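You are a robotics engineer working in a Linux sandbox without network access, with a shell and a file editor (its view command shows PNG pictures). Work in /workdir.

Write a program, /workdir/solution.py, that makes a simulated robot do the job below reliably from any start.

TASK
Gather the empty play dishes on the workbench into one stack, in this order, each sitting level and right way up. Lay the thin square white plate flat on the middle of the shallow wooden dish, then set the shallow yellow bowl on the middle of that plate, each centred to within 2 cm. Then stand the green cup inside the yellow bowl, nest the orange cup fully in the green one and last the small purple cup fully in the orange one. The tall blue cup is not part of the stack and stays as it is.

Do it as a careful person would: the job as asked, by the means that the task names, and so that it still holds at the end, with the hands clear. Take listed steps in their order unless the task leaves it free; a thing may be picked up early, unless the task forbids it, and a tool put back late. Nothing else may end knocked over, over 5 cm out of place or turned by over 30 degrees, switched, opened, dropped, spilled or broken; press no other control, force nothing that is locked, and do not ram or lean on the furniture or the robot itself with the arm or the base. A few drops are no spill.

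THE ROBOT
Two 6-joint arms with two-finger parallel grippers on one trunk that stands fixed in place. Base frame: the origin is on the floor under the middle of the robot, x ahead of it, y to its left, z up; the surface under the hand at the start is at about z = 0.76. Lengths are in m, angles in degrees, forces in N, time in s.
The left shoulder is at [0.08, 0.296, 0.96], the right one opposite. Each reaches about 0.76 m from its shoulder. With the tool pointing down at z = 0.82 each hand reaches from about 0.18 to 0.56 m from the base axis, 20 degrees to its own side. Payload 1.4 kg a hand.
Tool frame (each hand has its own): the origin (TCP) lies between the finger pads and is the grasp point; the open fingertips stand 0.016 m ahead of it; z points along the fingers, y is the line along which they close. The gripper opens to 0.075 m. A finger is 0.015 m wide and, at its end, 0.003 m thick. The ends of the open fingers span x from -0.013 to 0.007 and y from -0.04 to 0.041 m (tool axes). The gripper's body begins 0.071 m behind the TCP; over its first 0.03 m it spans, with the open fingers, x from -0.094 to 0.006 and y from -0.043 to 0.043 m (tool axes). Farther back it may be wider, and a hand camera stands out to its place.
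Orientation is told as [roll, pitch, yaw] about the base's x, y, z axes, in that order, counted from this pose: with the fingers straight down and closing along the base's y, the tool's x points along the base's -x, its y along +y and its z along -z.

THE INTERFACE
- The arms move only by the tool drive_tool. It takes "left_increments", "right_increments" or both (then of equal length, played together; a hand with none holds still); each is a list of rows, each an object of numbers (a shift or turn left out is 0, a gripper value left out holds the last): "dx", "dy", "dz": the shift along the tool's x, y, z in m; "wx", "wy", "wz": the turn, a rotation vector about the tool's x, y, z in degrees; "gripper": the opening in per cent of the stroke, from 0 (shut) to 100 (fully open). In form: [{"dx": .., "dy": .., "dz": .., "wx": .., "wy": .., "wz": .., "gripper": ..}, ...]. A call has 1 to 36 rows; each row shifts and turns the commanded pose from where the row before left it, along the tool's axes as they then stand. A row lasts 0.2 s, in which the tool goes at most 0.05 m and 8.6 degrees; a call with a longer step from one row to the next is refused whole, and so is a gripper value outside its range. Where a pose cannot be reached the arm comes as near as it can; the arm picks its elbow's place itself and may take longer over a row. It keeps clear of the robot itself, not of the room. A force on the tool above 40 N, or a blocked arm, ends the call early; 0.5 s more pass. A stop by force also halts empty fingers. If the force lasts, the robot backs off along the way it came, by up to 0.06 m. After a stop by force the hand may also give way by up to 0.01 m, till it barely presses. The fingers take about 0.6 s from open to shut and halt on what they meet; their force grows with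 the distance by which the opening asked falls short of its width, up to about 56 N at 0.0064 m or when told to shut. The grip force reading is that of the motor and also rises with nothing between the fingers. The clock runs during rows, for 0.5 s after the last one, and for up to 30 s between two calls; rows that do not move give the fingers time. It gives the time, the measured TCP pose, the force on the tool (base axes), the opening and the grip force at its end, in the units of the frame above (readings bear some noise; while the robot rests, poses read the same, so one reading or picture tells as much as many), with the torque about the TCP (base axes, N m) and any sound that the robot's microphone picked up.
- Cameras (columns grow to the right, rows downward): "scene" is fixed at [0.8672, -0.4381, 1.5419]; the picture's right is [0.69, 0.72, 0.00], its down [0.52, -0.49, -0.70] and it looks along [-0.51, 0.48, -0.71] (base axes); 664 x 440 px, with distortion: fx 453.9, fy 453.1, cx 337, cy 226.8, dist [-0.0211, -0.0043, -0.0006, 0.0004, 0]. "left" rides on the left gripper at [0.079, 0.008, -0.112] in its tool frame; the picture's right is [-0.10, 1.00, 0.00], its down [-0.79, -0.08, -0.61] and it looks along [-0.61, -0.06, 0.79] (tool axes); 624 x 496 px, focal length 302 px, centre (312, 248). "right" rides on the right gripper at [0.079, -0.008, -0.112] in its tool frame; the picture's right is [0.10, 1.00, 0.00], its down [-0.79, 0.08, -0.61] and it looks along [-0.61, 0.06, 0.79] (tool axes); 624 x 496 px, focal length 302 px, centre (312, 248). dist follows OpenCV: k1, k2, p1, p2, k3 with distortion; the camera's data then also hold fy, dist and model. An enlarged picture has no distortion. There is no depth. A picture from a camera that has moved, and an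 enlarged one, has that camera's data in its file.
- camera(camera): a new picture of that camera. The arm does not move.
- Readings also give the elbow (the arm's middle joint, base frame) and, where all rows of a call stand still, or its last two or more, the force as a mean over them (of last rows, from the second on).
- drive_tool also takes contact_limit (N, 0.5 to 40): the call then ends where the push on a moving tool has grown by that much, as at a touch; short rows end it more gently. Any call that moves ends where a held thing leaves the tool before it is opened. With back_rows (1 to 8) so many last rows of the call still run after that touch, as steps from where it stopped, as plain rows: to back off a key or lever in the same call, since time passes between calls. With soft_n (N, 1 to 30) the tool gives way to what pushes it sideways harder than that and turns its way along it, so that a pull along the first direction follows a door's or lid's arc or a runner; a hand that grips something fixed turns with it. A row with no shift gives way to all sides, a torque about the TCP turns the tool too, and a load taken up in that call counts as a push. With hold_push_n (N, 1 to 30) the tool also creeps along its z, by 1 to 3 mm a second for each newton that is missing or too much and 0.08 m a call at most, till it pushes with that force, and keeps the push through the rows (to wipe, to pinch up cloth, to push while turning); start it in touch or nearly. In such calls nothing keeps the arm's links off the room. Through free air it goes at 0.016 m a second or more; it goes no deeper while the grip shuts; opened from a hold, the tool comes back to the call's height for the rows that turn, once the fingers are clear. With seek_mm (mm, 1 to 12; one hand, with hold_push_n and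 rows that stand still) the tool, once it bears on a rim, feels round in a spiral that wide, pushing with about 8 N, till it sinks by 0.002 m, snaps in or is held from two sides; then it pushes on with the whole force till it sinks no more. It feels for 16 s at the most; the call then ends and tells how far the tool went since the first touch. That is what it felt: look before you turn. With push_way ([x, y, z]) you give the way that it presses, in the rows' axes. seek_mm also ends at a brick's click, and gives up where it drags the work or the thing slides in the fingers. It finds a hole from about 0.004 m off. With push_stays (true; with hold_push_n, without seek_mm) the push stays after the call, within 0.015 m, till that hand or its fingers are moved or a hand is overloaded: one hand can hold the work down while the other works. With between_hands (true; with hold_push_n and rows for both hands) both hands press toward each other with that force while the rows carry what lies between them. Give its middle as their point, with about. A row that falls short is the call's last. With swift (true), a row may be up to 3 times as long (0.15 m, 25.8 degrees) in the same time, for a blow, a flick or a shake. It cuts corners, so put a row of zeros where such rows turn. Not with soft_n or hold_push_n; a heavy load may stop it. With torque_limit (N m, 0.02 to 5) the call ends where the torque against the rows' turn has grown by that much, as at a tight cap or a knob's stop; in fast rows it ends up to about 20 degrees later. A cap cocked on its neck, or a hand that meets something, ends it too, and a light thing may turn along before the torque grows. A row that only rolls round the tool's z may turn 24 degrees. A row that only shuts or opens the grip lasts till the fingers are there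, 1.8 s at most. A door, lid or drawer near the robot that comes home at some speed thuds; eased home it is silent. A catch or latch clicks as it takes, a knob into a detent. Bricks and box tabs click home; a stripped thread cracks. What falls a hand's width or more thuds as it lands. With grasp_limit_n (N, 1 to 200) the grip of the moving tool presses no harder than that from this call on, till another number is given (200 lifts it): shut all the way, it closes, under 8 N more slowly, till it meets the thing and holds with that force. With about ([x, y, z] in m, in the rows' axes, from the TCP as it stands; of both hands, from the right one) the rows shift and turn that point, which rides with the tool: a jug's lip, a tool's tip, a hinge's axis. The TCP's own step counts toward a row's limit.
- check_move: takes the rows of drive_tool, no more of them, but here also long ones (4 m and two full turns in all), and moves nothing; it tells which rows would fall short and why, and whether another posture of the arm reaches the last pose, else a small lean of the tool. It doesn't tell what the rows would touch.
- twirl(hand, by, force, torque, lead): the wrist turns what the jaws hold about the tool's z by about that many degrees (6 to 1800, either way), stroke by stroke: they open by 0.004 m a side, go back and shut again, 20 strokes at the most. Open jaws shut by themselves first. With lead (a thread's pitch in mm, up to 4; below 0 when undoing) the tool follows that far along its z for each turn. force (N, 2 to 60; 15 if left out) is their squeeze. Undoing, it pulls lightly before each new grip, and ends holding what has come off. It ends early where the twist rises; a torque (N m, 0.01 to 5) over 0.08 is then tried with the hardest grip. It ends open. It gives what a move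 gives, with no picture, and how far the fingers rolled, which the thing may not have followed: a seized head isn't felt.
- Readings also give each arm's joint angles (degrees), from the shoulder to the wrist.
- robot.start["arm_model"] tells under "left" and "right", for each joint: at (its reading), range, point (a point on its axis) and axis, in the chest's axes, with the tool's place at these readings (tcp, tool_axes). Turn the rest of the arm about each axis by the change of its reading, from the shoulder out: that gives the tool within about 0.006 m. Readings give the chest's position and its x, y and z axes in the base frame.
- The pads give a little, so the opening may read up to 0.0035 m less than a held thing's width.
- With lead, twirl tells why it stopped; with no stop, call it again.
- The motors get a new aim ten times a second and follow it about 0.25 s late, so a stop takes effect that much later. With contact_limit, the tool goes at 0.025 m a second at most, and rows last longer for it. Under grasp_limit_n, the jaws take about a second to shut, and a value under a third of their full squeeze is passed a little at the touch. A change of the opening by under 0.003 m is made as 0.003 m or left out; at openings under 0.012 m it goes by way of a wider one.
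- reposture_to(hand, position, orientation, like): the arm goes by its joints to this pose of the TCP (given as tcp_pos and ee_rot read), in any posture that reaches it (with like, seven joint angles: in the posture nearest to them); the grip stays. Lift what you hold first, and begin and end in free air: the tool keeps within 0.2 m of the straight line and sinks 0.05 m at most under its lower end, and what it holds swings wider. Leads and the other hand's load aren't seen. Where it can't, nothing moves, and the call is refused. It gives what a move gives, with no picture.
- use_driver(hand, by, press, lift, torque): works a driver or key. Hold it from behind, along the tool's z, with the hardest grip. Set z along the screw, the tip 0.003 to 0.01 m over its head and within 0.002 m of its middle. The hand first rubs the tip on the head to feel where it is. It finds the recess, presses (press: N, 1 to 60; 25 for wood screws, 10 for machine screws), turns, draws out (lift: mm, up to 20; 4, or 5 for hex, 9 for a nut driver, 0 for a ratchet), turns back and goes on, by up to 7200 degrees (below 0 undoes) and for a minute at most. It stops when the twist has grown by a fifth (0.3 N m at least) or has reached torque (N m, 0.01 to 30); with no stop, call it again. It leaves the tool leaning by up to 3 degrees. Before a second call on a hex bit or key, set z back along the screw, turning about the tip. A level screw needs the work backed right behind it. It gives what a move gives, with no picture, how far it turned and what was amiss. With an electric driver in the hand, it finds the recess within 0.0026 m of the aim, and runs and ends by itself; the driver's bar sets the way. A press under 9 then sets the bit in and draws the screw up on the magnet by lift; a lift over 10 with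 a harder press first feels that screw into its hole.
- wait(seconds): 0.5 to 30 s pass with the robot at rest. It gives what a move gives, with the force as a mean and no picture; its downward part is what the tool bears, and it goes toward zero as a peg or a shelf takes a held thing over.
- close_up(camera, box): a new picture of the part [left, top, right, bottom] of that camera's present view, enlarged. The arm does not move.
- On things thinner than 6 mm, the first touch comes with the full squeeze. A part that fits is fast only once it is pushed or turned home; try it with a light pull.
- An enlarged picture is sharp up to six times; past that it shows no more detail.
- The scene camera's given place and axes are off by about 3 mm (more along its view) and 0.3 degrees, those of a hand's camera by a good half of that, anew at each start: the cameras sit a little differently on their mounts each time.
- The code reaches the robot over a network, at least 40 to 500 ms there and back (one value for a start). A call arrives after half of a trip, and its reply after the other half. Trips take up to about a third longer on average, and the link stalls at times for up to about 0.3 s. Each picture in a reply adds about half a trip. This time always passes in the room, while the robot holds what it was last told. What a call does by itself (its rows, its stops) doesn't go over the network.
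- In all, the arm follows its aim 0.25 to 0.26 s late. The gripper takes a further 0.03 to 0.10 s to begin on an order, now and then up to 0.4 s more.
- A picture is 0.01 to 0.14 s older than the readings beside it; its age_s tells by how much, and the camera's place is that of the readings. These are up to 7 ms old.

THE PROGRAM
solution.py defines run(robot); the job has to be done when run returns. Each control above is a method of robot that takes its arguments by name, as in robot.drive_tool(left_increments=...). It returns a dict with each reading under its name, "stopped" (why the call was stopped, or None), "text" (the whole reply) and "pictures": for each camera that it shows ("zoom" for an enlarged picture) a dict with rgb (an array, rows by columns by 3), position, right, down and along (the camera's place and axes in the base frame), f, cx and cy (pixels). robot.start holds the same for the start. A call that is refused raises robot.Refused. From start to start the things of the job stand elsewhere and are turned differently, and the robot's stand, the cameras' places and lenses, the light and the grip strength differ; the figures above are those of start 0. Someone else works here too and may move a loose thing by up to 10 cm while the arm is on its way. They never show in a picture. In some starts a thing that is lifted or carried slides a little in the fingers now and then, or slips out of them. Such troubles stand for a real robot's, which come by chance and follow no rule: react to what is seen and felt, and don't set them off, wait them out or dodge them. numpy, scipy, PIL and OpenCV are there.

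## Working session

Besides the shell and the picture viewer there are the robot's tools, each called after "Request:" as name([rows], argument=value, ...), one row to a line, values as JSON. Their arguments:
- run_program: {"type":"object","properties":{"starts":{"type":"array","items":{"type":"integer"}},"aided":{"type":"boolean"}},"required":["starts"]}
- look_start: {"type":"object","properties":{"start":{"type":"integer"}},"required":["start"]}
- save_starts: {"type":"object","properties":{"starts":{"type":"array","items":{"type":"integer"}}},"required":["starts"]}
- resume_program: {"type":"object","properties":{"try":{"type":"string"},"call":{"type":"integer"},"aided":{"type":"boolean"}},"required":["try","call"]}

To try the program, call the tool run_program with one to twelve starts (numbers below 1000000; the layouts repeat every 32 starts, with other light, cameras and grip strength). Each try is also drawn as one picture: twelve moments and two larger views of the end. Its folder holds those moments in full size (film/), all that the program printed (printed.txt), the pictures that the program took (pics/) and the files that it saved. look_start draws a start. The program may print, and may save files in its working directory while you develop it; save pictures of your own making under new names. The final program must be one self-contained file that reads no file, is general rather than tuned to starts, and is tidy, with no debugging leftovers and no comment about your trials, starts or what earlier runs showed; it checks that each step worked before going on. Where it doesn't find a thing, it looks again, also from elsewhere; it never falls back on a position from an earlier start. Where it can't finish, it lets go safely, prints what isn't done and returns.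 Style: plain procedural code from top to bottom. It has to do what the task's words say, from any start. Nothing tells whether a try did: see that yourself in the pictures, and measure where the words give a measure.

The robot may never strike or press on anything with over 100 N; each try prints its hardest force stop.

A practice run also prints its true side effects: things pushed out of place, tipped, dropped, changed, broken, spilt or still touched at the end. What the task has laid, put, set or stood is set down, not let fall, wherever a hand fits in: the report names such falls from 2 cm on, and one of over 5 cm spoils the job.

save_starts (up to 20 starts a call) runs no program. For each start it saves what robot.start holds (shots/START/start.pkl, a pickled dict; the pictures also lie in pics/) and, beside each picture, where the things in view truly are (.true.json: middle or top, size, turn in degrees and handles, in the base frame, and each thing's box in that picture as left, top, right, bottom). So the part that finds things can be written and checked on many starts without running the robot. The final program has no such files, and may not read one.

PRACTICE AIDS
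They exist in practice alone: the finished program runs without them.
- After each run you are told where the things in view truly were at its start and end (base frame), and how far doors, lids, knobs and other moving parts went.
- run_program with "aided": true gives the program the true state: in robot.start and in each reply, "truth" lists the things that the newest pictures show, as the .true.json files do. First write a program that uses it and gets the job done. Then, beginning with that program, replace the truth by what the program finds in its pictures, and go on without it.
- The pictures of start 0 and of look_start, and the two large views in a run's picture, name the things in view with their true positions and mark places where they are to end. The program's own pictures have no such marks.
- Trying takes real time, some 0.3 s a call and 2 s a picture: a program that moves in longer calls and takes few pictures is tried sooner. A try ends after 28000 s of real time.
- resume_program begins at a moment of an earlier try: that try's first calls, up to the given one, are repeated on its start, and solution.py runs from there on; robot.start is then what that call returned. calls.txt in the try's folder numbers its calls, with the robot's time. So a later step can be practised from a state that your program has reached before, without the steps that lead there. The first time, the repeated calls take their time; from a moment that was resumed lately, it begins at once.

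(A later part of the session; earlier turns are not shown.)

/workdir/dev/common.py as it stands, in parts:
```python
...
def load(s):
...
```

```bash
cd /workdir; ls; ls dev; cat dev/p1_head.py; cat dev/p2_vision.py
```

```text
dev
pics
runs
shots
solution.py
start0
col.py
common.py
f.png
fing.py
g.png
kin.py
l.png
lib0.py
p1_head.py
p2_vision.py
reach.py
reach2.py
scene0.png
scene1.png
scene2.png
scene3.png
t1.py
t2.py
t3.py
vis1.py
z.png
"""Stack the play dishes: plate on the wooden dish, bowl on the plate, then the three cups."""
import cv2
import numpy as np
from scipy.spatial.transform import Rotation

# Lengths are in m.  A pose is a pair (position, rotation matrix) in the base frame.
# A piece's own frame has its origin in the middle of its underside, with z up.
UP = np.array([0.0, 0.0, 1.0])
BENCH = 0.76
PLATE_HALF, PLATE_THICK = 0.045, 0.004
DISH_RIM, DISH_HEIGHT, DISH_FLOOR = 0.063, 0.012, 0.005
WALL, FLOOR = 0.002, 0.004
BOX_HEIGHT = 0.092
# Fourteen-sided vessels: rim radius, foot radius, height.
ROUND = {"bowl": (0.053, 0.0365, 0.041), "green": (0.040, 0.0355, 0.060),
         "orange": (0.035, 0.0308, 0.056), "purple": (0.030, 0.0258, 0.052),
         "blue": (0.037, 0.028, 0.100)}
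# Lowest hue, highest hue and least saturation, once the bench's wood is balanced to WOOD.
HUES = {"bowl": (35, 58, 0.64), "green": (70, 150, 0.40), "orange": (-6, 23, 0.66),
        "purple": (245, 335, 0.28), "blue": (205, 255, 0.2), "box": (150, 205, 0.2),
        "dish": (23, 41, 0.3)}
WOOD = np.array([1.0, 0.745, 0.47])
ANGLES = np.arange(14) * 2 * np.pi / 14
RING = np.stack([np.cos(ANGLES), np.sin(ANGLES), 0 * ANGLES], 1)
SQUARE = np.array([[1.0, 1, 0], [-1, 1, 0], [-1, -1, 0], [1, -1, 0]])


# ---------------------------------------------------------------- geometry

def unit(v):
    return v / np.maximum(np.linalg.norm(v, axis=-1, keepdims=True), 1e-9)


def turn(rotvec):
    return Rotation.from_rotvec(rotvec).as_matrix()


def rotvec_of(R):
    return Rotation.from_matrix(R).as_rotvec()


def degrees_between(Ra, Rb):
    return np.degrees(np.linalg.norm(rotvec_of(Ra.T @ Rb)))


def compose(a, b):
    return a[0] + a[1] @ b[0], a[1] @ b[1]


def inverse(a):
    return -a[1].T @ a[0], a[1].T


def placed(pose, points):
    return pose[0] + points @ pose[1].T


def upright(x, y, z, yaw=0.0):
    return np.array([x, y, z], float), turn(yaw * UP)


def yaw_of(R):
    return np.arctan2(R[1, 0] - R[0, 1], R[0, 0] + R[1, 1])


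def tilt_of(R):
    return np.degrees(np.arccos(np.clip(R[2, 2], -1, 1)))


def levelling(axis):
    """The smallest rotation that makes this axis point up."""
    return turn(unit(np.cross(axis, UP)) * np.arccos(np.clip(axis[2], -1, 1)))


def corners(kind):
    """Corner points of a piece in its own frame, the upper ones first."""
    if kind == "plate":
        return np.vstack([PLATE_HALF * SQUARE + PLATE_THICK * UP, PLATE_HALF * SQUARE])
    if kind == "dish":
        arc = np.radians([0, 30, 60, 90])
        quarter = DISH_RIM - 0.019 + 0.019 * np.stack([np.cos(arc), np.sin(arc)], 1)
        quarter = np.c_[quarter, np.zeros(4)]
        rim = np.vstack([quarter @ turn(k * np.pi / 2 * UP).T for k in range(4)])
        return np.vstack([rim + (DISH_HEIGHT - 0.001) * UP, rim])
    rim, foot, height = ROUND[kind]
    return np.vstack([rim * RING + height * UP, foot * RING])


# ---------------------------------------------------------------- pictures

def make_view(picture, gain=None):
    """A picture as a colour-balanced pinhole view."""
    rgb, f = picture["rgb"], picture["f"]
    if "dist" in picture:
        lens = np.array([[f, 0, picture["cx"]], [0, picture.get("fy", f), picture["cy"]], [0, 0, 1]])
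        ideal = np.array([[f, 0, picture["cx"]], [0, f, picture["cy"]], [0, 0, 1]])
        rgb = cv2.undistort(rgb, lens, np.array(picture["dist"], float), None, ideal)
    image = rgb.astype(np.float32) / 255
    if gain is None:
        hsv = cv2.cvtColor(cv2.blur(image, (5, 5)), cv2.COLOR_RGB2HSV)
        wood = (abs(hsv - [31, 0.54, 0.58]) < [8, 0.16, 0.33]).all(2)
        gain = np.ones(3)
        if wood.mean() > 0.03:
            gain = WOOD / np.median(image[wood] / (image[wood][:, :1] + 1e-6), 0)
    image = image * gain.astype(np.float32)
    axes = np.array([picture["right"], picture["down"], picture["along"]], float)
    smooth = cv2.GaussianBlur(image, (0, 0), 0.8)
    return {"pos": np.array(picture["position"], float), "axes": Rotation.from_matrix(axes).as_matrix(),
            "f": f, "centre": np.array([picture["cx"], picture["cy"]]) - 0.5, "gain": gain,
            "image": smooth, "hsv": cv2.cvtColor(smooth, cv2.COLOR_RGB2HSV),
            "free": np.ones(image.shape[:2], np.float32)}


def project(view, points):
    local = (points - view["pos"]) @ view["axes"].T
    return view["centre"] + view["f"] * local[..., :2] / np.maximum(local[..., 2:], 0.01)


def sample(image, pixels):
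    """Interpolated image values at an array of pixels; zero outside the picture."""
    grid = pixels.reshape(-1, pixels.shape[-2], 2).astype(np.float32)
    values = cv2.remap(image, grid[..., 0], grid[..., 1], cv2.INTER_LINEAR)
    return values.reshape(pixels.shape[:-1] + image.shape[2:])


def colour_mask(view, kind):
    hue, saturation, value = cv2.split(view["hsv"])
    if kind == "plate":
        mask = (saturation < 0.33) & (value > 0.27) & ((saturation < 0.15) | (hue < 90))
    else:
        low, high, least = HUES[kind]
        off = abs((hue - (low + high) / 2 + 180) % 360 - 180)
        mask = (off < (high - low) / 2) & (saturation > least) & (value > 0.03)
    return mask.astype(np.float32)


def hidden(view, points, others):
    """Which points lie behind one of the other pieces, given as (kind, pose)."""
    result = np.zeros(len(points), bool)
    for kind, (p, R) in others:
        start, ray = (points - p) @ R, (view["pos"] - points) @ R
        if kind == "plate":
            t = (PLATE_THICK / 2 - start[:, 2]) / (ray[:, 2] + 1e-9)
            hit = start + t[:, None] * ray
            result |= (t > 0.005) & (t < 1) & (abs(hit[:, :2]).max(1) < PLATE_HALF + 0.003)
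        elif kind in ROUND:
            rim, foot, height = ROUND[kind]
            flare = (rim - foot) / height
            radius = foot + 0.0005 + flare * start[:, 2]
            a = (ray[:, :2] ** 2).sum(1) - (flare * ray[:, 2]) ** 2 + 1e-12
            b = (start[:, :2] * ray[:, :2]).sum(1) - radius * flare * ray[:, 2]
            square = b * b - a * ((start[:, :2] ** 2).sum(1) - radius ** 2)
            for sign in (1, -1):
                t = (-b + sign * np.sqrt(np.maximum(square, 0))) / a
                z = start[:, 2] + t * ray[:, 2]
                result |= (square > 0) & (t > 0) & (t < 1) & (z > -0.001) & (z < height + 0.001)
    return result


def outline(view, kind, pose, others):
    """Visible sample points on a piece's edges, with their outward directions in the picture,
    the width in pixels of the bright rim band (zero on the silhouette) and their weights."""
    local = corners(kind)
    n = len(local) // 2
    points = placed(pose, local)
    hull = cv2.convexHull(project(view, points).astype(np.float32), returnPoints=False)[:, 0]
    pairs = [] if kind == "dish" else list(zip(hull, np.roll(hull, -1)))
    edges = [(points[a], points[b], 0.0, 1.0 if kind == "plate" or max(a, b) < n else 0.4) for a, b in pairs]
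    if kind != "plate" and (view["pos"] - points[0]) @ pose[1][:, 2] > 0.01:
        band = 0.0035 if kind == "dish" else WALL
        middle = points if kind == "dish" else placed(pose, local - WALL / 2 * np.vstack([RING, RING]))
        edges += [(middle[a], middle[(a + 1) % n], band, 1.0) for a in range(n)
                  if (a, (a + 1) % n) not in pairs and ((a + 1) % n, a) not in pairs]
    rows = []
    for a, b, band, weight in edges:
        along = np.diff(project(view, np.array([a, b])), axis=0)[0]
        count = int(np.clip(np.linalg.norm(along) / 4, 1, 60))
        normal = unit(np.array([along[1], -along[0]]))
        across = band * unit(np.cross(b - a, pose[1][:, 2]))
        width = abs((project(view, a + across) - project(view, a)) @ normal)
        for t in (np.arange(count) + 0.5) / count:
            rows.append([*(a + t * (b - a)), *normal, max(width, 1.5) if band else 0, weight])
    rows = np.array(rows)
    seen = sample(view["free"], project(view, rows[None, :, :3]))[0] > 0.99
    rows = rows[seen & ~hidden(view, rows[:, :3], others)]
    return rows[:, :3], rows[:, 3:5], rows[:, 5], rows[:, 6], len(rows) / len(seen)


def find_edges(view, mask, pixels, normals, widths, reach, by_colour):
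    """How far along its normal each sample's edge lies, and whether one was found."""
    steps = np.arange(-reach, reach + 0.01, 0.5)

    def profile(image, shift):
        offsets = steps[None, :] + np.reshape(shift, (-1, 1))
        return sample(image, pixels[:, None] + offsets[..., None] * normals[:, None])

    image = view["image"]
    inside = sum(profile(mask, -k) for k in (1.5, 3, 4.5)) / 3
    outside = sum(profile(mask, k) for k in (1.5, 3, 4.5)) / 3
    if by_colour:
        score = inside - outside - 0.3
    else:
        before, after = profile(image, -0.9), profile(image, 0.9)
        change = np.linalg.norm(after - before, axis=2) / (np.linalg.norm(after + before, axis=2) + 0.1)
        belongs = np.maximum(inside, profile(mask, -8))
        score = 4 * np.sqrt(change) * (belongs > 0.3) * (1 - 0.5 * outside) - 0.4
    light = np.log(image.sum(2) + 0.08)
    side = widths / 2 + 1.2
    crest = (profile(light, -widths / 5) + profile(light, widths / 5)) / 2
    falls = np.array([crest - profile(light, -side), crest - profile(light, side)])
    ridge = (np.sign(falls) * np.sqrt(abs(falls))).sum(0) * (profile(mask, 0) + inside + outside > 0.5) - 0.22
    score = np.where(widths[:, None] > 0, ridge, score)
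    score = cv2.GaussianBlur(score, (5, 1), 1.0, borderType=cv2.BORDER_REPLICATE)
    best = np.argmax(score * (1 - 0.4 * (steps / reach) ** 2), 1)
    rows, at = np.arange(len(pixels)), np.clip(best, 1, len(steps) - 2)
    left, peak, right = score[rows, at - 1], score[rows, at], score[rows, at + 1]
    shift = np.clip((right - left) / np.maximum(2 * (2 * peak - left - right), 1e-6), -1, 1)
    return steps[at] + 0.5 * shift, (peak > 0) & (best == at)


def refine(view, kind, pose, prior, spread, others, stages):
    """Fit a pose to the picture's edges.  spread holds the six deviations (base axes) expected
    from the prior pose.  Returns the pose, the share of edge points that agree and the share seen."""
    mask = colour_mask(view, kind)
    p, R = pose
    agree = seen = 0.0
    for reach, by_colour in stages:
        points, normals, widths, weights, seen = outline(view, kind, (p, R), others)
        if len(points) < 10:
            return (p, R), 0.0, seen
        offsets, found = find_edges(view, mask, project(view, points), normals, widths, reach, by_colour)
        local = (points - view["pos"]) @ view["axes"].T
        depth = local[:, 2:]
        slope = (np.c_[normals, -(normals * local[:, :2]).sum(1) / depth[:, 0]] * view["f"] / depth) @ view["axes"]
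        jacobian = np.c_[slope, np.cross(points - p, slope)]
        drift = np.r_[p - prior[0], rotvec_of(R @ prior[1].T)]
        step = np.zeros(6)
        for scale in (1, 0.5, 0.3, 0.25, 0.25):
            w = found * weights / (1 + ((offsets - jacobian @ step) / max(0.6, scale * reach)) ** 2)
            normal = jacobian.T @ (jacobian * w[:, None]) + np.diag(spread ** -2.0)
            step = np.linalg.solve(normal, jacobian.T @ (w * offsets) - drift / spread ** 2)
        p, R = p + step[:3], turn(step[3:]) @ R
        agree = np.average(found / (1 + ((offsets - jacobian @ step) / 1.2) ** 4), weights=weights)
    return (p, R), agree, seen


def fit(view, kind, prior, spread, others=(), start=None):
    """The pose of a piece near the prior (or near start), with the two shares of refine."""
    shift, rise, lean, spin = spread
    spread = np.array([shift, shift, rise, *np.radians([lean, lean, spin])])
    pose = start or prior
    size = view["f"] / np.linalg.norm(pose[0] - view["pos"])
    reach = float(np.clip(round(0.007 * size), 4, 22))
    coarse = [(reach, True), (reach, True), (max(4, reach // 2), True), (max(4, reach // 3), True)]
    fine = [(max(3, reach // 3), False), (3, False), (3, False), (2.5, False)]
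    pose = refine(view, kind, pose, prior, spread, others, coarse)[0]
    results = []
    for phase in (0, 1, 2) if kind in ROUND else (0,):
        spun = turn(phase * 2 * np.pi / 42 * UP)
        results.append(refine(view, kind, (pose[0], pose[1] @ spun), (prior[0], prior[1] @ spun),
                              spread, others, fine))
    return max(results, key=lambda result: result[1])


def best_of(scores, poses, count):
    """The best few poses that lie well apart."""
    picks = []
    places = np.array([pose[0] for pose in poses])
    scores = np.array(scores, float)
    while len(picks) < count and scores.max() > 0:
        i = scores.argmax()
        picks.append((poses[i], scores[i]))
        scores[np.linalg.norm(places - places[i], axis=1) < 0.03] = 0
    return picks


def search_colour(view, kind, z, area, rotations, count):
    """Places at height z within area (x, x, y, y) where a piece's silhouette matches its colour."""
    mask = colour_mask(view, kind) * view["free"]
    local = corners(kind)
    x, y = np.meshgrid(np.arange(area[0], area[1], 0.004), np.arange(area[2], area[3], 0.004))
    grid = np.stack([x, y, z + 0 * x], -1)
    filled = sample(cv2.blur(mask, (9, 9)), project(view, grid + rotations[0] @ local.mean(0)))
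    grid = grid[filled > 0.15][:30000]
    if not len(grid):
        return []
    scores = []
    for R in rotations:
        pixels = project(view, grid[:, None] + local @ R.T)
        centre = pixels.mean(1, keepdims=True)
        if kind == "plate":
            rim = np.concatenate([pixels[:, :4] * t + np.roll(pixels[:, :4], 1, 1) * (1 - t)
                                  for t in (0, 0.25, 0.5, 0.75)], 1)
        else:
            rim = np.take_along_axis(pixels, np.argmax(pixels @ RING[:, :2].T, 1)[..., None], 1)
        rings = ((0.4, 0.3), (0.7, 0.35), (0.88, 0.35), (1.15, -0.5), (1.35, -0.5))
        scores.append(sum(w * sample(mask, centre + k * (rim - centre)).mean(1) for k, w in rings))
    poses = [(p, rotations[i]) for p, i in zip(grid, np.argmax(scores, 0))]
    return best_of(np.max(scores, 0), poses, count)


def search_dish(view, area, count):
    """Places on the bench where four bright ridges on wood form the dish's square."""
    cell = 0.002
    x, y = np.meshgrid(np.arange(area[0] - 0.1, area[1] + 0.1, cell), np.arange(area[2] - 0.1, area[3] + 0.1, cell))
    pixels = project(view, np.stack([x, y, BENCH + DISH_HEIGHT + 0 * x], -1))
    light = np.log(sample(cv2.GaussianBlur(view["image"].sum(2), (0, 0), 0.5), pixels) + 0.08)
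    light = cv2.GaussianBlur(light, (0, 0), 0.8)
    wood = cv2.erode(sample(colour_mask(view, "dish") * view["free"], pixels), np.ones((3, 3)))
    xx, xy, yy = (cv2.Sobel(light, cv2.CV_32F, i, 2 - i) / 4 for i in (2, 1, 0))
    yaws = np.radians(np.arange(0, 90, 3))
    scores = []
    for yaw in yaws:
        sides = []
        for k in range(4):
            c, s = np.cos(yaw + k * np.pi / 2), np.sin(yaw + k * np.pi / 2)
            ridge = np.clip(-(c * c * xx + 2 * c * s * xy + s * s * yy) / 0.025, -0.2, 1) * wood
            total = np.zeros_like(ridge)
            for t in np.linspace(-0.045, 0.045, 12):
                dx, dy = round((DISH_RIM * c - t * s) / cell), round((DISH_RIM * s + t * c) / cell)
                total += np.roll(ridge, (-dy, -dx), (0, 1))
            sides.append(total / 12)
        scores.append(np.sort(sides, 0)[:3].mean(0))
    score, yaw = np.max(scores, 0), yaws[np.argmax(scores, 0)]
    keep = (score > 0.1) & (score == cv2.dilate(score, np.ones((5, 5))))
    keep &= (x > area[0]) & (x < area[1]) & (y > area[2]) & (y < area[3])
    poses = [upright(a, b, BENCH, c) for a, b, c in zip(x[keep], y[keep], yaw[keep])]
    return best_of(score[keep], poses, count) if poses else []


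def search(view, kind, z, area, count=1):
    """Candidate poses, with scores, of a piece that stands level at height z."""
    if kind == "dish":
        return search_dish(view, area, count)
    yaws = np.radians(np.arange(0, 90, 10)) if kind == "plate" else [0.0]
    return search_colour(view, kind, z, area, [turn(yaw * UP) for yaw in yaws], count)


def box_footprint(view, area):
    """Points of the bench that the teal box covers: both foot and top show its colour."""
    mask = cv2.morphologyEx(colour_mask(view, "box"), cv2.MORPH_CLOSE, np.ones((9, 9)))
    x, y = np.meshgrid(np.arange(area[0], area[1], 0.015), np.arange(area[2], area[3], 0.015))
    shows = []
    for z in (0.012, 0.045, BOX_HEIGHT - 0.005):
        pixels = project(view, np.stack([x, y, BENCH + z + 0 * x], -1))
        shows.append((sample(mask, pixels) > 0.5) | ((sample(view["free"], pixels) < 0.5) & (z < 0.05)))
    covered = cv2.morphologyEx(np.all(shows, 0).astype(np.uint8), cv2.MORPH_OPEN, np.ones((3, 3)))
    count, labels = cv2.connectedComponents(covered)
    if count < 2:
        return None
    box = labels == 1 + np.argmax(np.bincount(labels.ravel())[1:])
    return cv2.minAreaRect(np.stack([x[box], y[box]], 1).astype(np.float32))
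```

```bash
cd /workdir; cat dev/common.py dev/lib0.py dev/kin.py dev/reach.py dev/t3.py; cat solution.py
```

```text
import pickle, json, glob, numpy as np, cv2
NAMES={'art tile':'plate','coin dish':'dish','bubble trough':'bowl','big nesting cup':'green','middle nesting cup':'orange','small nesting cup':'purple','plastic cup':'blue'}
def load(s):
    d=pickle.load(open(f'/workdir/shots/{s}/start.pkl','rb'))
    T={};O={}
    for c in ('scene','left','right'):
        for t in json.load(open(f'/workdir/shots/{s}/pics/000_{c}.true.json'))['things']:
            if t['name'] in NAMES: T[NAMES[t['name']]]=t
            else: O[t['name']+str(t.get('centre',t.get('top')))]=t
    return d,T,O
import numpy as np, cv2, pickle, time
from scipy.spatial.transform import Rotation as Rot
R0=np.diag([-1.,1.,-1.])
def pose(r,h):
    return np.array(r[h+'_tcp_pos'],float), Rot.from_euler('xyz',r[h+'_ee_rot'],degrees=True).as_matrix()@R0
def rows_to(p0,Ra,p1,Rb,step=0.03,ang=6,grip=None):
    rv=Rot.from_matrix(Ra.T@Rb).as_rotvec()
    n=int(max(1,np.ceil(np.linalg.norm(p1-p0)/step),np.ceil(np.degrees(np.linalg.norm(rv))/ang)))
    rows=[];R=Ra
    for i in range(n):
        d=R.T@(p1-p0)/n; w=np.degrees(rv)/n
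        row=dict(dx=d[0],dy=d[1],dz=d[2],wx=w[0],wy=w[1],wz=w[2])
        if grip is not None: row['gripper']=grip
        rows.append({k:float(v) for k,v in row.items()})
        R=R@Rot.from_rotvec(rv/n).as_matrix()
    return rows
def project(c,P):
    P=np.atleast_2d(P)-c['position']
    z=P@c['along']; x=P@c['right']/z; y=P@c['down']/z
    if 'dist' in c:
        k1,k2,p1,p2,k3=c['dist']; r2=x*x+y*y; g=1+k1*r2+k2*r2*r2+k3*r2**3
        x,y=x*g+2*p1*x*y+p2*(r2+2*x*x), y*g+p1*(r2+2*y*y)+2*p2*x*y
    return np.stack([c['cx']+c['f']*x,c['cy']+c.get('fy',c['f'])*y],1)
NAMES={'art tile':'plate','coin dish':'dish','bubble trough':'bowl','big nesting cup':'green','middle nesting cup':'orange','small nesting cup':'purple','plastic cup':'blue'}
import numpy as np
from scipy.spatial.transform import Rotation as Rot
UP=np.array([0.,0.,1.])
BASE={'left':np.array([0.06,0.3,0.96]),'right':np.array([0.06,-0.3,0.96])}
L1,L2,OFF=0.264,np.hypot(0.245,0.06),np.degrees(np.arctan2(0.06,0.245))
def ik(h,p,R):
    """p (...,3) R (...,3,3) -> q (...,6), stretch"""
    x,z=R[...,0],R[...,2]
    W=p-0.0443*x-0.166*z-BASE[h]
    q1=np.arctan2(W[...,1],W[...,0])
    er=np.stack([np.cos(q1),np.sin(q1),0*q1],-1); n=np.stack([-np.sin(q1),np.cos(q1),0*q1],-1)
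    zr,zn,zz=(z*er).sum(-1),(z*n).sum(-1),z[...,2]
    pitch=np.arctan2(-zr,-zz)+np.pi
    q5=np.arcsin(np.clip(zn,-1,1))
    r=np.hypot(W[...,0],W[...,1])-0.02-0.0741*np.sin(pitch); hgt=W[...,2]-0.0741*np.cos(pitch)
    d=np.hypot(r,hgt)
    bend=np.arccos(np.clip((d*d-L1*L1-L2*L2)/(2*L1*L2),-1,1))
    q2=np.arctan2(r,hgt)-np.arctan2(L2*np.sin(bend),L1+L2*np.cos(bend))
    q3=bend+np.radians(OFF)
    q4=pitch-q2-q3
    x0=np.cos(pitch)[...,None]*er-np.sin(pitch)[...,None]*UP
    q6=np.arctan2((np.cross(x0,x)*z).sum(-1),(x0*x).sum(-1))
    return np.degrees(np.stack([q1,q2,q3,q4,q5,q6],-1)),d
from kin import *
from common import load
def ok(h,p,R,dm=0.50):
    q,d=ik(h,p,R)
    return (d<dm)&(q[...,2]<168)&(abs(q[...,3])<82)&(abs(q[...,4])<82)&(abs(q[...,5])<104)&(q[...,1]<112)
def pinch(az,s,psi,beta):
    er=np.stack([np.cos(az),np.sin(az),0*az],-1)
    w=np.cos(beta)*UP+np.sin(beta)*er; n=np.cos(beta)*er-np.sin(beta)*UP
    y=s*n; x0=np.cross(y,-w)
    z=-w*np.cos(psi)-x0*np.sin(psi); x=x0*np.cos(psi)-w*np.sin(psi)
    return er,np.stack([x,y,z],-1)
P={'bowl':(0.051,0.041,20,0.769),'green':(0.038,0.06,2.5,0.773),'orange':(0.033,0.056,2.5,0.777),'purple':(0.028,0.052,2.5,0.781)}
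az=np.radians(np.arange(0,360,5.))
if __name__=='__main__':
  for s in range(32):
    d,T,O=load(s); D=np.array(T['dish']['centre'])
    out=f'{s:2d} dish {D[:2]} '
    for k,(r,hh,b,z0) in P.items():
        c=np.array(T[k]['centre']); res=[]
        for h in('left','right'):
            best=[None,None,None]
            for psi in range(70,-1,-5):
                for sg in(1,-1):
                    er,R=pinch(az,sg,np.radians(psi),np.radians(b))
                    a=np.array([c[0],c[1],0.76+hh])+r*er
                    e=np.array([D[0],D[1],z0+hh])+r*er
                    A=(ok(h,a,R)&ok(h,a+0.07*UP,R)).any(); B=(ok(h,e,R)&ok(h,e+0.07*UP,R)).any()
                    if A: best[0]=psi
                    if B: best[1]=psi
                    if A and B: best[2]=psi
            res.append('/'.join('--' if v is None else '%2d'%v for v in best))
        out+=f' | {k[0]} L {res[0]} R {res[1][:5]}'
    print(out)
import sys,time
exec(open('p1_head.py').read()); exec(open('p2_vision.py').read())
from common import load
np.set_printoptions(precision=1,suppress=True,linewidth=200)
AREA=(0.12,0.8,-0.72,0.7)
for s in range(32):
    d,T,O=load(s); v=make_view(d['pictures']['scene']); line=f'{s:2d}'; t0=time.time()
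    for k in ('plate','dish','bowl','green','orange','purple'):
        z=T[k]['foot_top_z'][0]; C=search(v,k,z,AREA,2)
        pose,a,seen=fit(v,k,C[0][0],(0.01,0.001,0.2,10))
        e=(pose[0][:2]-T[k]['centre'][:2])*1000
        line+=f' |{k[:2]} {C[0][1]:.2f}/{C[1][1] if len(C)>1 else 0:.2f} a{a:.2f} {e[0]:3.0f},{e[1]:3.0f}'
        if k in('plate','dish'): line+=f' y{(np.degrees(yaw_of(pose[1]))-T[k]["yaw"]+45)%90-45:.0f}'
    b=box_footprint(v,(0.3,1.0,-0.7,0.6))
    print(line, b and np.round(np.r_[b[0],b[1]]*1000).astype(int), f'{time.time()-t0:.1f}s')
import numpy as np, cv2, pickle, time
from scipy.spatial.transform import Rotation as Rot
R0=np.diag([-1.,1.,-1.])
def pose(r,h):
    return np.array(r[h+'_tcp_pos'],float), Rot.from_euler('xyz',r[h+'_ee_rot'],degrees=True).as_matrix()@R0
def rows_to(p0,Ra,p1,Rb,step=0.03,ang=6,grip=None):
    rv=Rot.from_matrix(Ra.T@Rb).as_rotvec()
    n=int(max(1,np.ceil(np.linalg.norm(p1-p0)/step),np.ceil(np.degrees(np.linalg.norm(rv))/ang)))
    rows=[];R=Ra
    for i in range(n):
        d=R.T@(p1-p0)/n; w=np.degrees(rv)/n
        row=dict(dx=d[0],dy=d[1],dz=d[2],wx=w[0],wy=w[1],wz=w[2])
        if grip is not None: row['gripper']=grip
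        rows.append({k:float(v) for k,v in row.items()})
        R=R@Rot.from_rotvec(rv/n).as_matrix()
    return rows
def project(c,P):
    P=np.atleast_2d(P)-c['position']
    z=P@c['along']; x=P@c['right']/z; y=P@c['down']/z
    if 'dist' in c:
        k1,k2,p1,p2,k3=c['dist']; r2=x*x+y*y; g=1+k1*r2+k2*r2*r2+k3*r2**3
        x,y=x*g+2*p1*x*y+p2*(r2+2*x*x), y*g+p1*(r2+2*y*y)+2*p2*x*y
    return np.stack([c['cx']+c['f']*x,c['cy']+c.get('fy',c['f'])*y],1)
NAMES={'art tile':'plate','coin dish':'dish','bubble trough':'bowl','big nesting cup':'green','middle nesting cup':'orange','small nesting cup':'purple','plastic cup':'blue'}
import numpy as np
from scipy.spatial.transform import Rotation as Rot
UP=np.array([0.,0.,1.])
BASE={'left':np.array([0.06,0.3,0.96]),'right':np.array([0.06,-0.3,0.96])}
L1,L2,OFF=0.264,np.hypot(0.245,0.06),np.degrees(np.arctan2(0.06,0.245))
def ik(h,p,R):
    """p (...,3) R (...,3,3) -> q (...,6), stretch"""
    x,z=R[...,0],R[...,2]
    W=p-0.0443*x-0.166*z-BASE[h]
    q1=np.arctan2(W[...,1],W[...,0])
    er=np.stack([np.cos(q1),np.sin(q1),0*q1],-1); n=np.stack([-np.sin(q1),np.cos(q1),0*q1],-1)
    zr,zn,zz=(z*er).sum(-1),(z*n).sum(-1),z[...,2]
    pitch=np.arctan2(-zr,-zz)+np.pi
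    q5=np.arcsin(np.clip(zn,-1,1))
    r=np.hypot(W[...,0],W[...,1])-0.02-0.0741*np.sin(pitch); hgt=W[...,2]-0.0741*np.cos(pitch)
    d=np.hypot(r,hgt)
    bend=np.arccos(np.clip((d*d-L1*L1-L2*L2)/(2*L1*L2),-1,1))
    q2=np.arctan2(r,hgt)-np.arctan2(L2*np.sin(bend),L1+L2*np.cos(bend))
    q3=bend+np.radians(OFF)
    q4=pitch-q2-q3
    x0=np.cos(pitch)[...,None]*er-np.sin(pitch)[...,None]*UP
    q6=np.arctan2((np.cross(x0,x)*z).sum(-1),(x0*x).sum(-1))
    return np.degrees(np.stack([q1,q2,q3,q4,q5,q6],-1)),d
def ok(h,p,R,dm=0.50):
    q,d=ik(h,p,R)
    return (d<dm)&(q[...,2]<168)&(abs(q[...,3])<82)&(abs(q[...,4])<82)&(abs(q[...,5])<104)&(q[...,1]<112)
def pinch(az,s,psi,beta):
    er=np.stack([np.cos(az),np.sin(az),0*az],-1)
    w=np.cos(beta)*UP+np.sin(beta)*er; n=np.cos(beta)*er-np.sin(beta)*UP
    y=s*n; x0=np.cross(y,-w)
    z=-w*np.cos(psi)-x0*np.sin(psi); x=x0*np.cos(psi)-w*np.sin(psi)
    return er,np.stack([x,y,z],-1)
def run(robot):
    s=robot.start; log=[]
    T={NAMES[t['name']]:t for t in s['truth'] if t['name'] in NAMES}
    sc=s['pictures']['scene']
    cmd={h:pose(s,h) for h in ('left','right')}
    def go(h,p,R,grip=None,**kw):
        rows=rows_to(*cmd[h],np.array(p),R,grip=grip,step=0.04,ang=8)
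        r=robot.drive_tool(**{h+'_increments':rows},**kw)
        cmd[h]=(np.array(p),R)
        q,Q=pose(r,h)
        print(h,'want',np.round(p,3),'err mm',np.round((q-p)*1000,1),'rot',np.round(Rot.from_matrix(Q@R.T).as_rotvec(degrees=True),1),r['stopped'],r[h+'_joint angles'])
        return r
    def shoot(h,r,k,c,zoom):
        a=robot.camera(camera=h); e=dict(h=h,k=k,r={x:y for x,y in r.items() if x!='pictures'},pic=a['pictures'][h],T=T)
        if zoom:
            u,v=project(e['pic'],c)[0]; w=zoom*302/np.linalg.norm(c-e['pic']['position'])
            e['zoom']=robot.close_up(camera=h,box=[int(max(0,u-w)),int(max(0,v-w*.8)),int(min(624,u+w)),int(min(496,v+w*.8))])['pictures']['zoom']
        log.append(e)
    go('right',[0.27,-0.45,1.03],R0)
    P={'bowl':(0.051,0.041,20),'green':(0.038,0.06,2.5),'orange':(0.033,0.056,2.5),'purple':(0.028,0.052,2.5)}
    az=np.radians(np.arange(0,360,5.))
    for k,(r,hh,b) in P.items():
        c=np.array(T[k]['centre'])
        for psi,sg,want in ((0,1,0),(0,-1,70),(20,1,-30),(40,-1,0)):
            er,R=pinch(az,sg,np.radians(psi),np.radians(b))
            a=np.array([c[0],c[1],0.76+hh+0.065])+r*er
            q,d=ik('left',a,R); cost=abs(q[:,5]-want)+1000*~ok('left',a,R); i=cost.argmin()
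            if cost[i]>500: continue
            rr=go('left',a[i],R[i]); shoot('left',rr,k,c,0.08)
    D=np.array(T['dish']['centre'])
    rr=go('left',D+[-0.03,0.03,0.14],Rot.from_euler('y',-30,degrees=True).as_matrix()@R0); shoot('left',rr,'dish',D,0.11)
    go('left',[0.27,0.45,1.03],R0)
    c=np.array(T['plate']['centre'])
    def tool(hd,pit,sg):
        a=np.radians(hd); t=np.radians(pit)
        z=np.array([np.cos(a)*np.cos(t),np.sin(a)*np.cos(t),-np.sin(t)]); y=sg*(UP-z*z[2]); y/=np.linalg.norm(y); return np.stack([np.cross(y,z),y,z],-1)
    R=tool(45,14,1); f=np.array([.707,.707,0])
    go('right',c-0.11*f+0.15*UP,R)
    for back,up in((0.11,0.09),(0.10,0.05),(0.095,0.02)):
        rr=go('right',c-back*f+up*UP,R); shoot('right',rr,'plate',c,0.08)
    go('right',c-0.11*f+0.15*UP,R)
    R=tool(-10,35,1)@Rot.from_euler('z',-30,degrees=True).as_matrix()
    rr=go('right',D+[-0.06,-0.02,0.17],R); shoot('right',rr,'dish',D,0.11)
    u,v=project(sc,D)[0]
    log.append(dict(k='scene',zoom=robot.close_up(camera='scene',box=[int(u-55),int(v-45),int(u+55),int(v+45)])['pictures']['zoom']))
    pickle.dump(log,open('log.pkl','wb'))
```

View /workdir/start0/pics/000_scene.png

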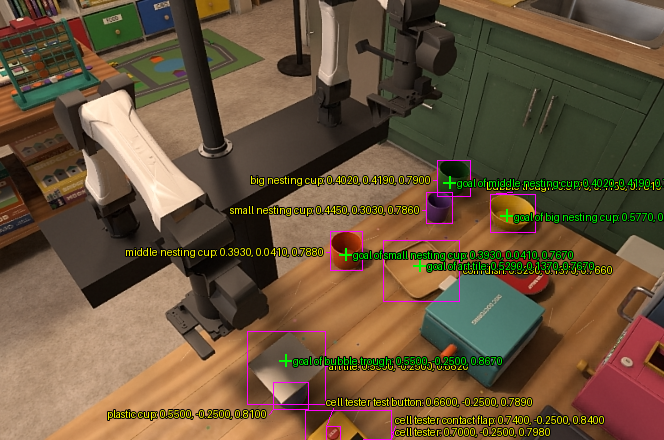

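```bash
cd /workdir; ls runs runs/004_start0 runs/004_start0/pics | head -80; python3 -c "
import sys; sys.path.insert(0,'dev')
from common import load
d,T,O=load(0)
for k,v in T.items(): print(k,v)
for k,v in O.items(): print(k,v)
print(d.keys()); print({k:(v if k!='rgb' else v.shape) for k,v in d['pictures']['left'].items()})
"
```

```text
runs:
003_start0
004_start0
004_start1
004_start3

runs/004_start0:
calls.txt
film
film.png
log.pkl
pics
printed.txt
solution.py

runs/004_start0/pics:
000_left.json
000_left.png
000_right.json
000_right.png
000_scene.json
000_scene.png
003_left.json
003_left.png
004_zoom.json
004_zoom.png
007_left.json
007_left.png
008_zoom.json
008_zoom.png
011_left.json
011_left.png
012_zoom.json
012_zoom.png
014_left.json
014_left.png
015_zoom.json
015_zoom.png
018_left.json
018_left.png
019_zoom.json
019_zoom.png
021_left.json
021_left.png
022_zoom.json
022_zoom.png
025_left.json
025_left.png
026_zoom.json
026_zoom.png
028_left.json
028_left.png
029_zoom.json
029_zoom.png
032_left.json
032_left.png
033_zoom.json
033_zoom.png
035_left.json
035_left.png
036_zoom.json
036_zoom.png
039_left.json
039_left.png
040_zoom.json
040_zoom.png
042_left.json
042_left.png
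043_zoom.json
043_zoom.png
046_left.json
046_left.png
047_zoom.json
047_zoom.png
049_left.json
049_left.png
050_zoom.json
050_zoom.png
053_left.json
053_left.png
plate {'name': 'art tile', 'centre': [0.55, -0.25, 0.862], 'size': [0.09, 0.09, 0.004], 'yaw': 90.0, 'tilt': 0, 'foot_top_z': [0.86, 0.864], 'box': [293, 339, 384, 387]}
dish {'name': 'coin dish', 'centre': [0.529, 0.137, 0.766], 'size': [0.13, 0.13, 0.012], 'yaw': 78.0, 'tilt': 0, 'foot_top_z': [0.76, 0.772], 'box': [602, 327, 624, 362]}
bowl {'name': 'bubble trough', 'centre': [0.577, 0.416, 0.781], 'size': [0.106, 0.103, 0.041], 'yaw': 52.0, 'tilt': 0, 'foot_top_z': [0.76, 0.801]}
green {'name': 'big nesting cup', 'centre': [0.402, 0.419, 0.79], 'size': [0.08, 0.078, 0.06], 'yaw': 53.0, 'tilt': 0, 'foot_top_z': [0.76, 0.82]}
orange {'name': 'middle nesting cup', 'centre': [0.393, 0.041, 0.788], 'size': [0.07, 0.068, 0.056], 'yaw': 172.0, 'tilt': 0, 'foot_top_z': [0.76, 0.816]}
purple {'name': 'small nesting cup', 'centre': [0.445, 0.303, 0.786], 'size': [0.06, 0.058, 0.052], 'yaw': 153.0, 'tilt': 0, 'foot_top_z': [0.76, 0.812]}
blue {'name': 'plastic cup', 'centre': [0.55, -0.25, 0.81], 'size': [0.074, 0.072, 0.1], 'yaw': 90.0, 'tilt': 0, 'foot_top_z': [0.76, 0.86], 'box': [304, 275, 382, 350]}
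bubble cup[0.577, 0.416, 0.764] {'name': 'bubble cup', 'top': [0.577, 0.416, 0.764], 'size': [0.054, 0.054], 'yaw': 52.0}
nest cup[0.402, 0.419, 0.764] {'name': 'nest cup', 'top': [0.402, 0.419, 0.764], 'size': [0.05, 0.05], 'yaw': 53.0}
nest cup[0.393, 0.041, 0.764] {'name': 'nest cup', 'top': [0.393, 0.041, 0.764], 'size': [0.043, 0.043], 'yaw': 172.0}
cell tester test button[0.66, -0.25, 0.789] {'name': 'cell tester test button', 'centre': [0.66, -0.25, 0.789], 'handles': [[0.66, -0.25, 0.791]], 'moves': 'slides', 'axis': [0.0, 0.0, -1.0], 'now': -0.0, 'shut_open': [0.0, 0.003]}
rechargeable cell[0.689, -0.345, 0.791] {'name': 'rechargeable cell', 'centre': [0.689, -0.345, 0.791], 'size': [0.014, 0.014, 0.05], 'yaw': -90.0, 'tilt': 0, 'foot_top_z': [0.766, 0.816]}
cell tester[0.7, -0.25, 0.798] {'name': 'cell tester', 'centre': [0.7, -0.25, 0.798], 'size': [0.075, 0.13, 0.077], 'yaw': -90.0, 'tilt': 0, 'foot_top_z': [0.76, 0.837]}
cell rack[0.71, -0.345, 0.769] {'name': 'cell rack', 'centre': [0.71, -0.345, 0.769], 'size': [0.05, 0.17, 0.018], 'yaw': -90.0, 'tilt': 0, 'foot_top_z': [0.76, 0.778], 'box': [228, 329, 270, 343]}
cell tester contact flap[0.74, -0.25, 0.84] {'name': 'cell tester contact flap', 'centre': [0.74, -0.25, 0.84], 'handles': [[0.74, -0.279, 0.84]], 'moves': 'turns', 'axis': [-1.0, 0.0, 0.0], 'pivot': [0.74, -0.22, 0.84], 'now': -0.0, 'shut_open': [0.0, 115.0]}
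rechargeable cell[0.731, -0.345, 0.791] {'name': 'rechargeable cell', 'centre': [0.731, -0.345, 0.791], 'size': [0.014, 0.014, 0.05], 'yaw': -90.0, 'tilt': 0, 'foot_top_z': [0.766, 0.816]}
dict_keys(['stopped', 'text', 'clock', 'left_tcp_pos', 'left_ee_rot', 'left_contact_force', 'left_ft_torque', 'left_opening', 'left_gripper_force', 'left_joint angles', 'left_elbow', 'right_tcp_pos', 'right_ee_rot', 'right_contact_force', 'right_ft_torque', 'right_opening', 'right_gripper_force', 'right_joint angles', 'right_elbow', 'chest position', 'chest axes', 'pictures', 'arm_model'])
{'position': array([0.2287, 0.2552, 1.1235]), 'right': array([ 0.0975,  0.9952, -0.0081]), 'down': array([ 0.7891, -0.0723,  0.61  ]), 'along': array([ 0.6065, -0.0658, -0.7923]), 'f': 301.8, 'cx': 312.0, 'cy': 248.0, 'age_s': 0.112, 'rgb': (496, 624, 3)}
```

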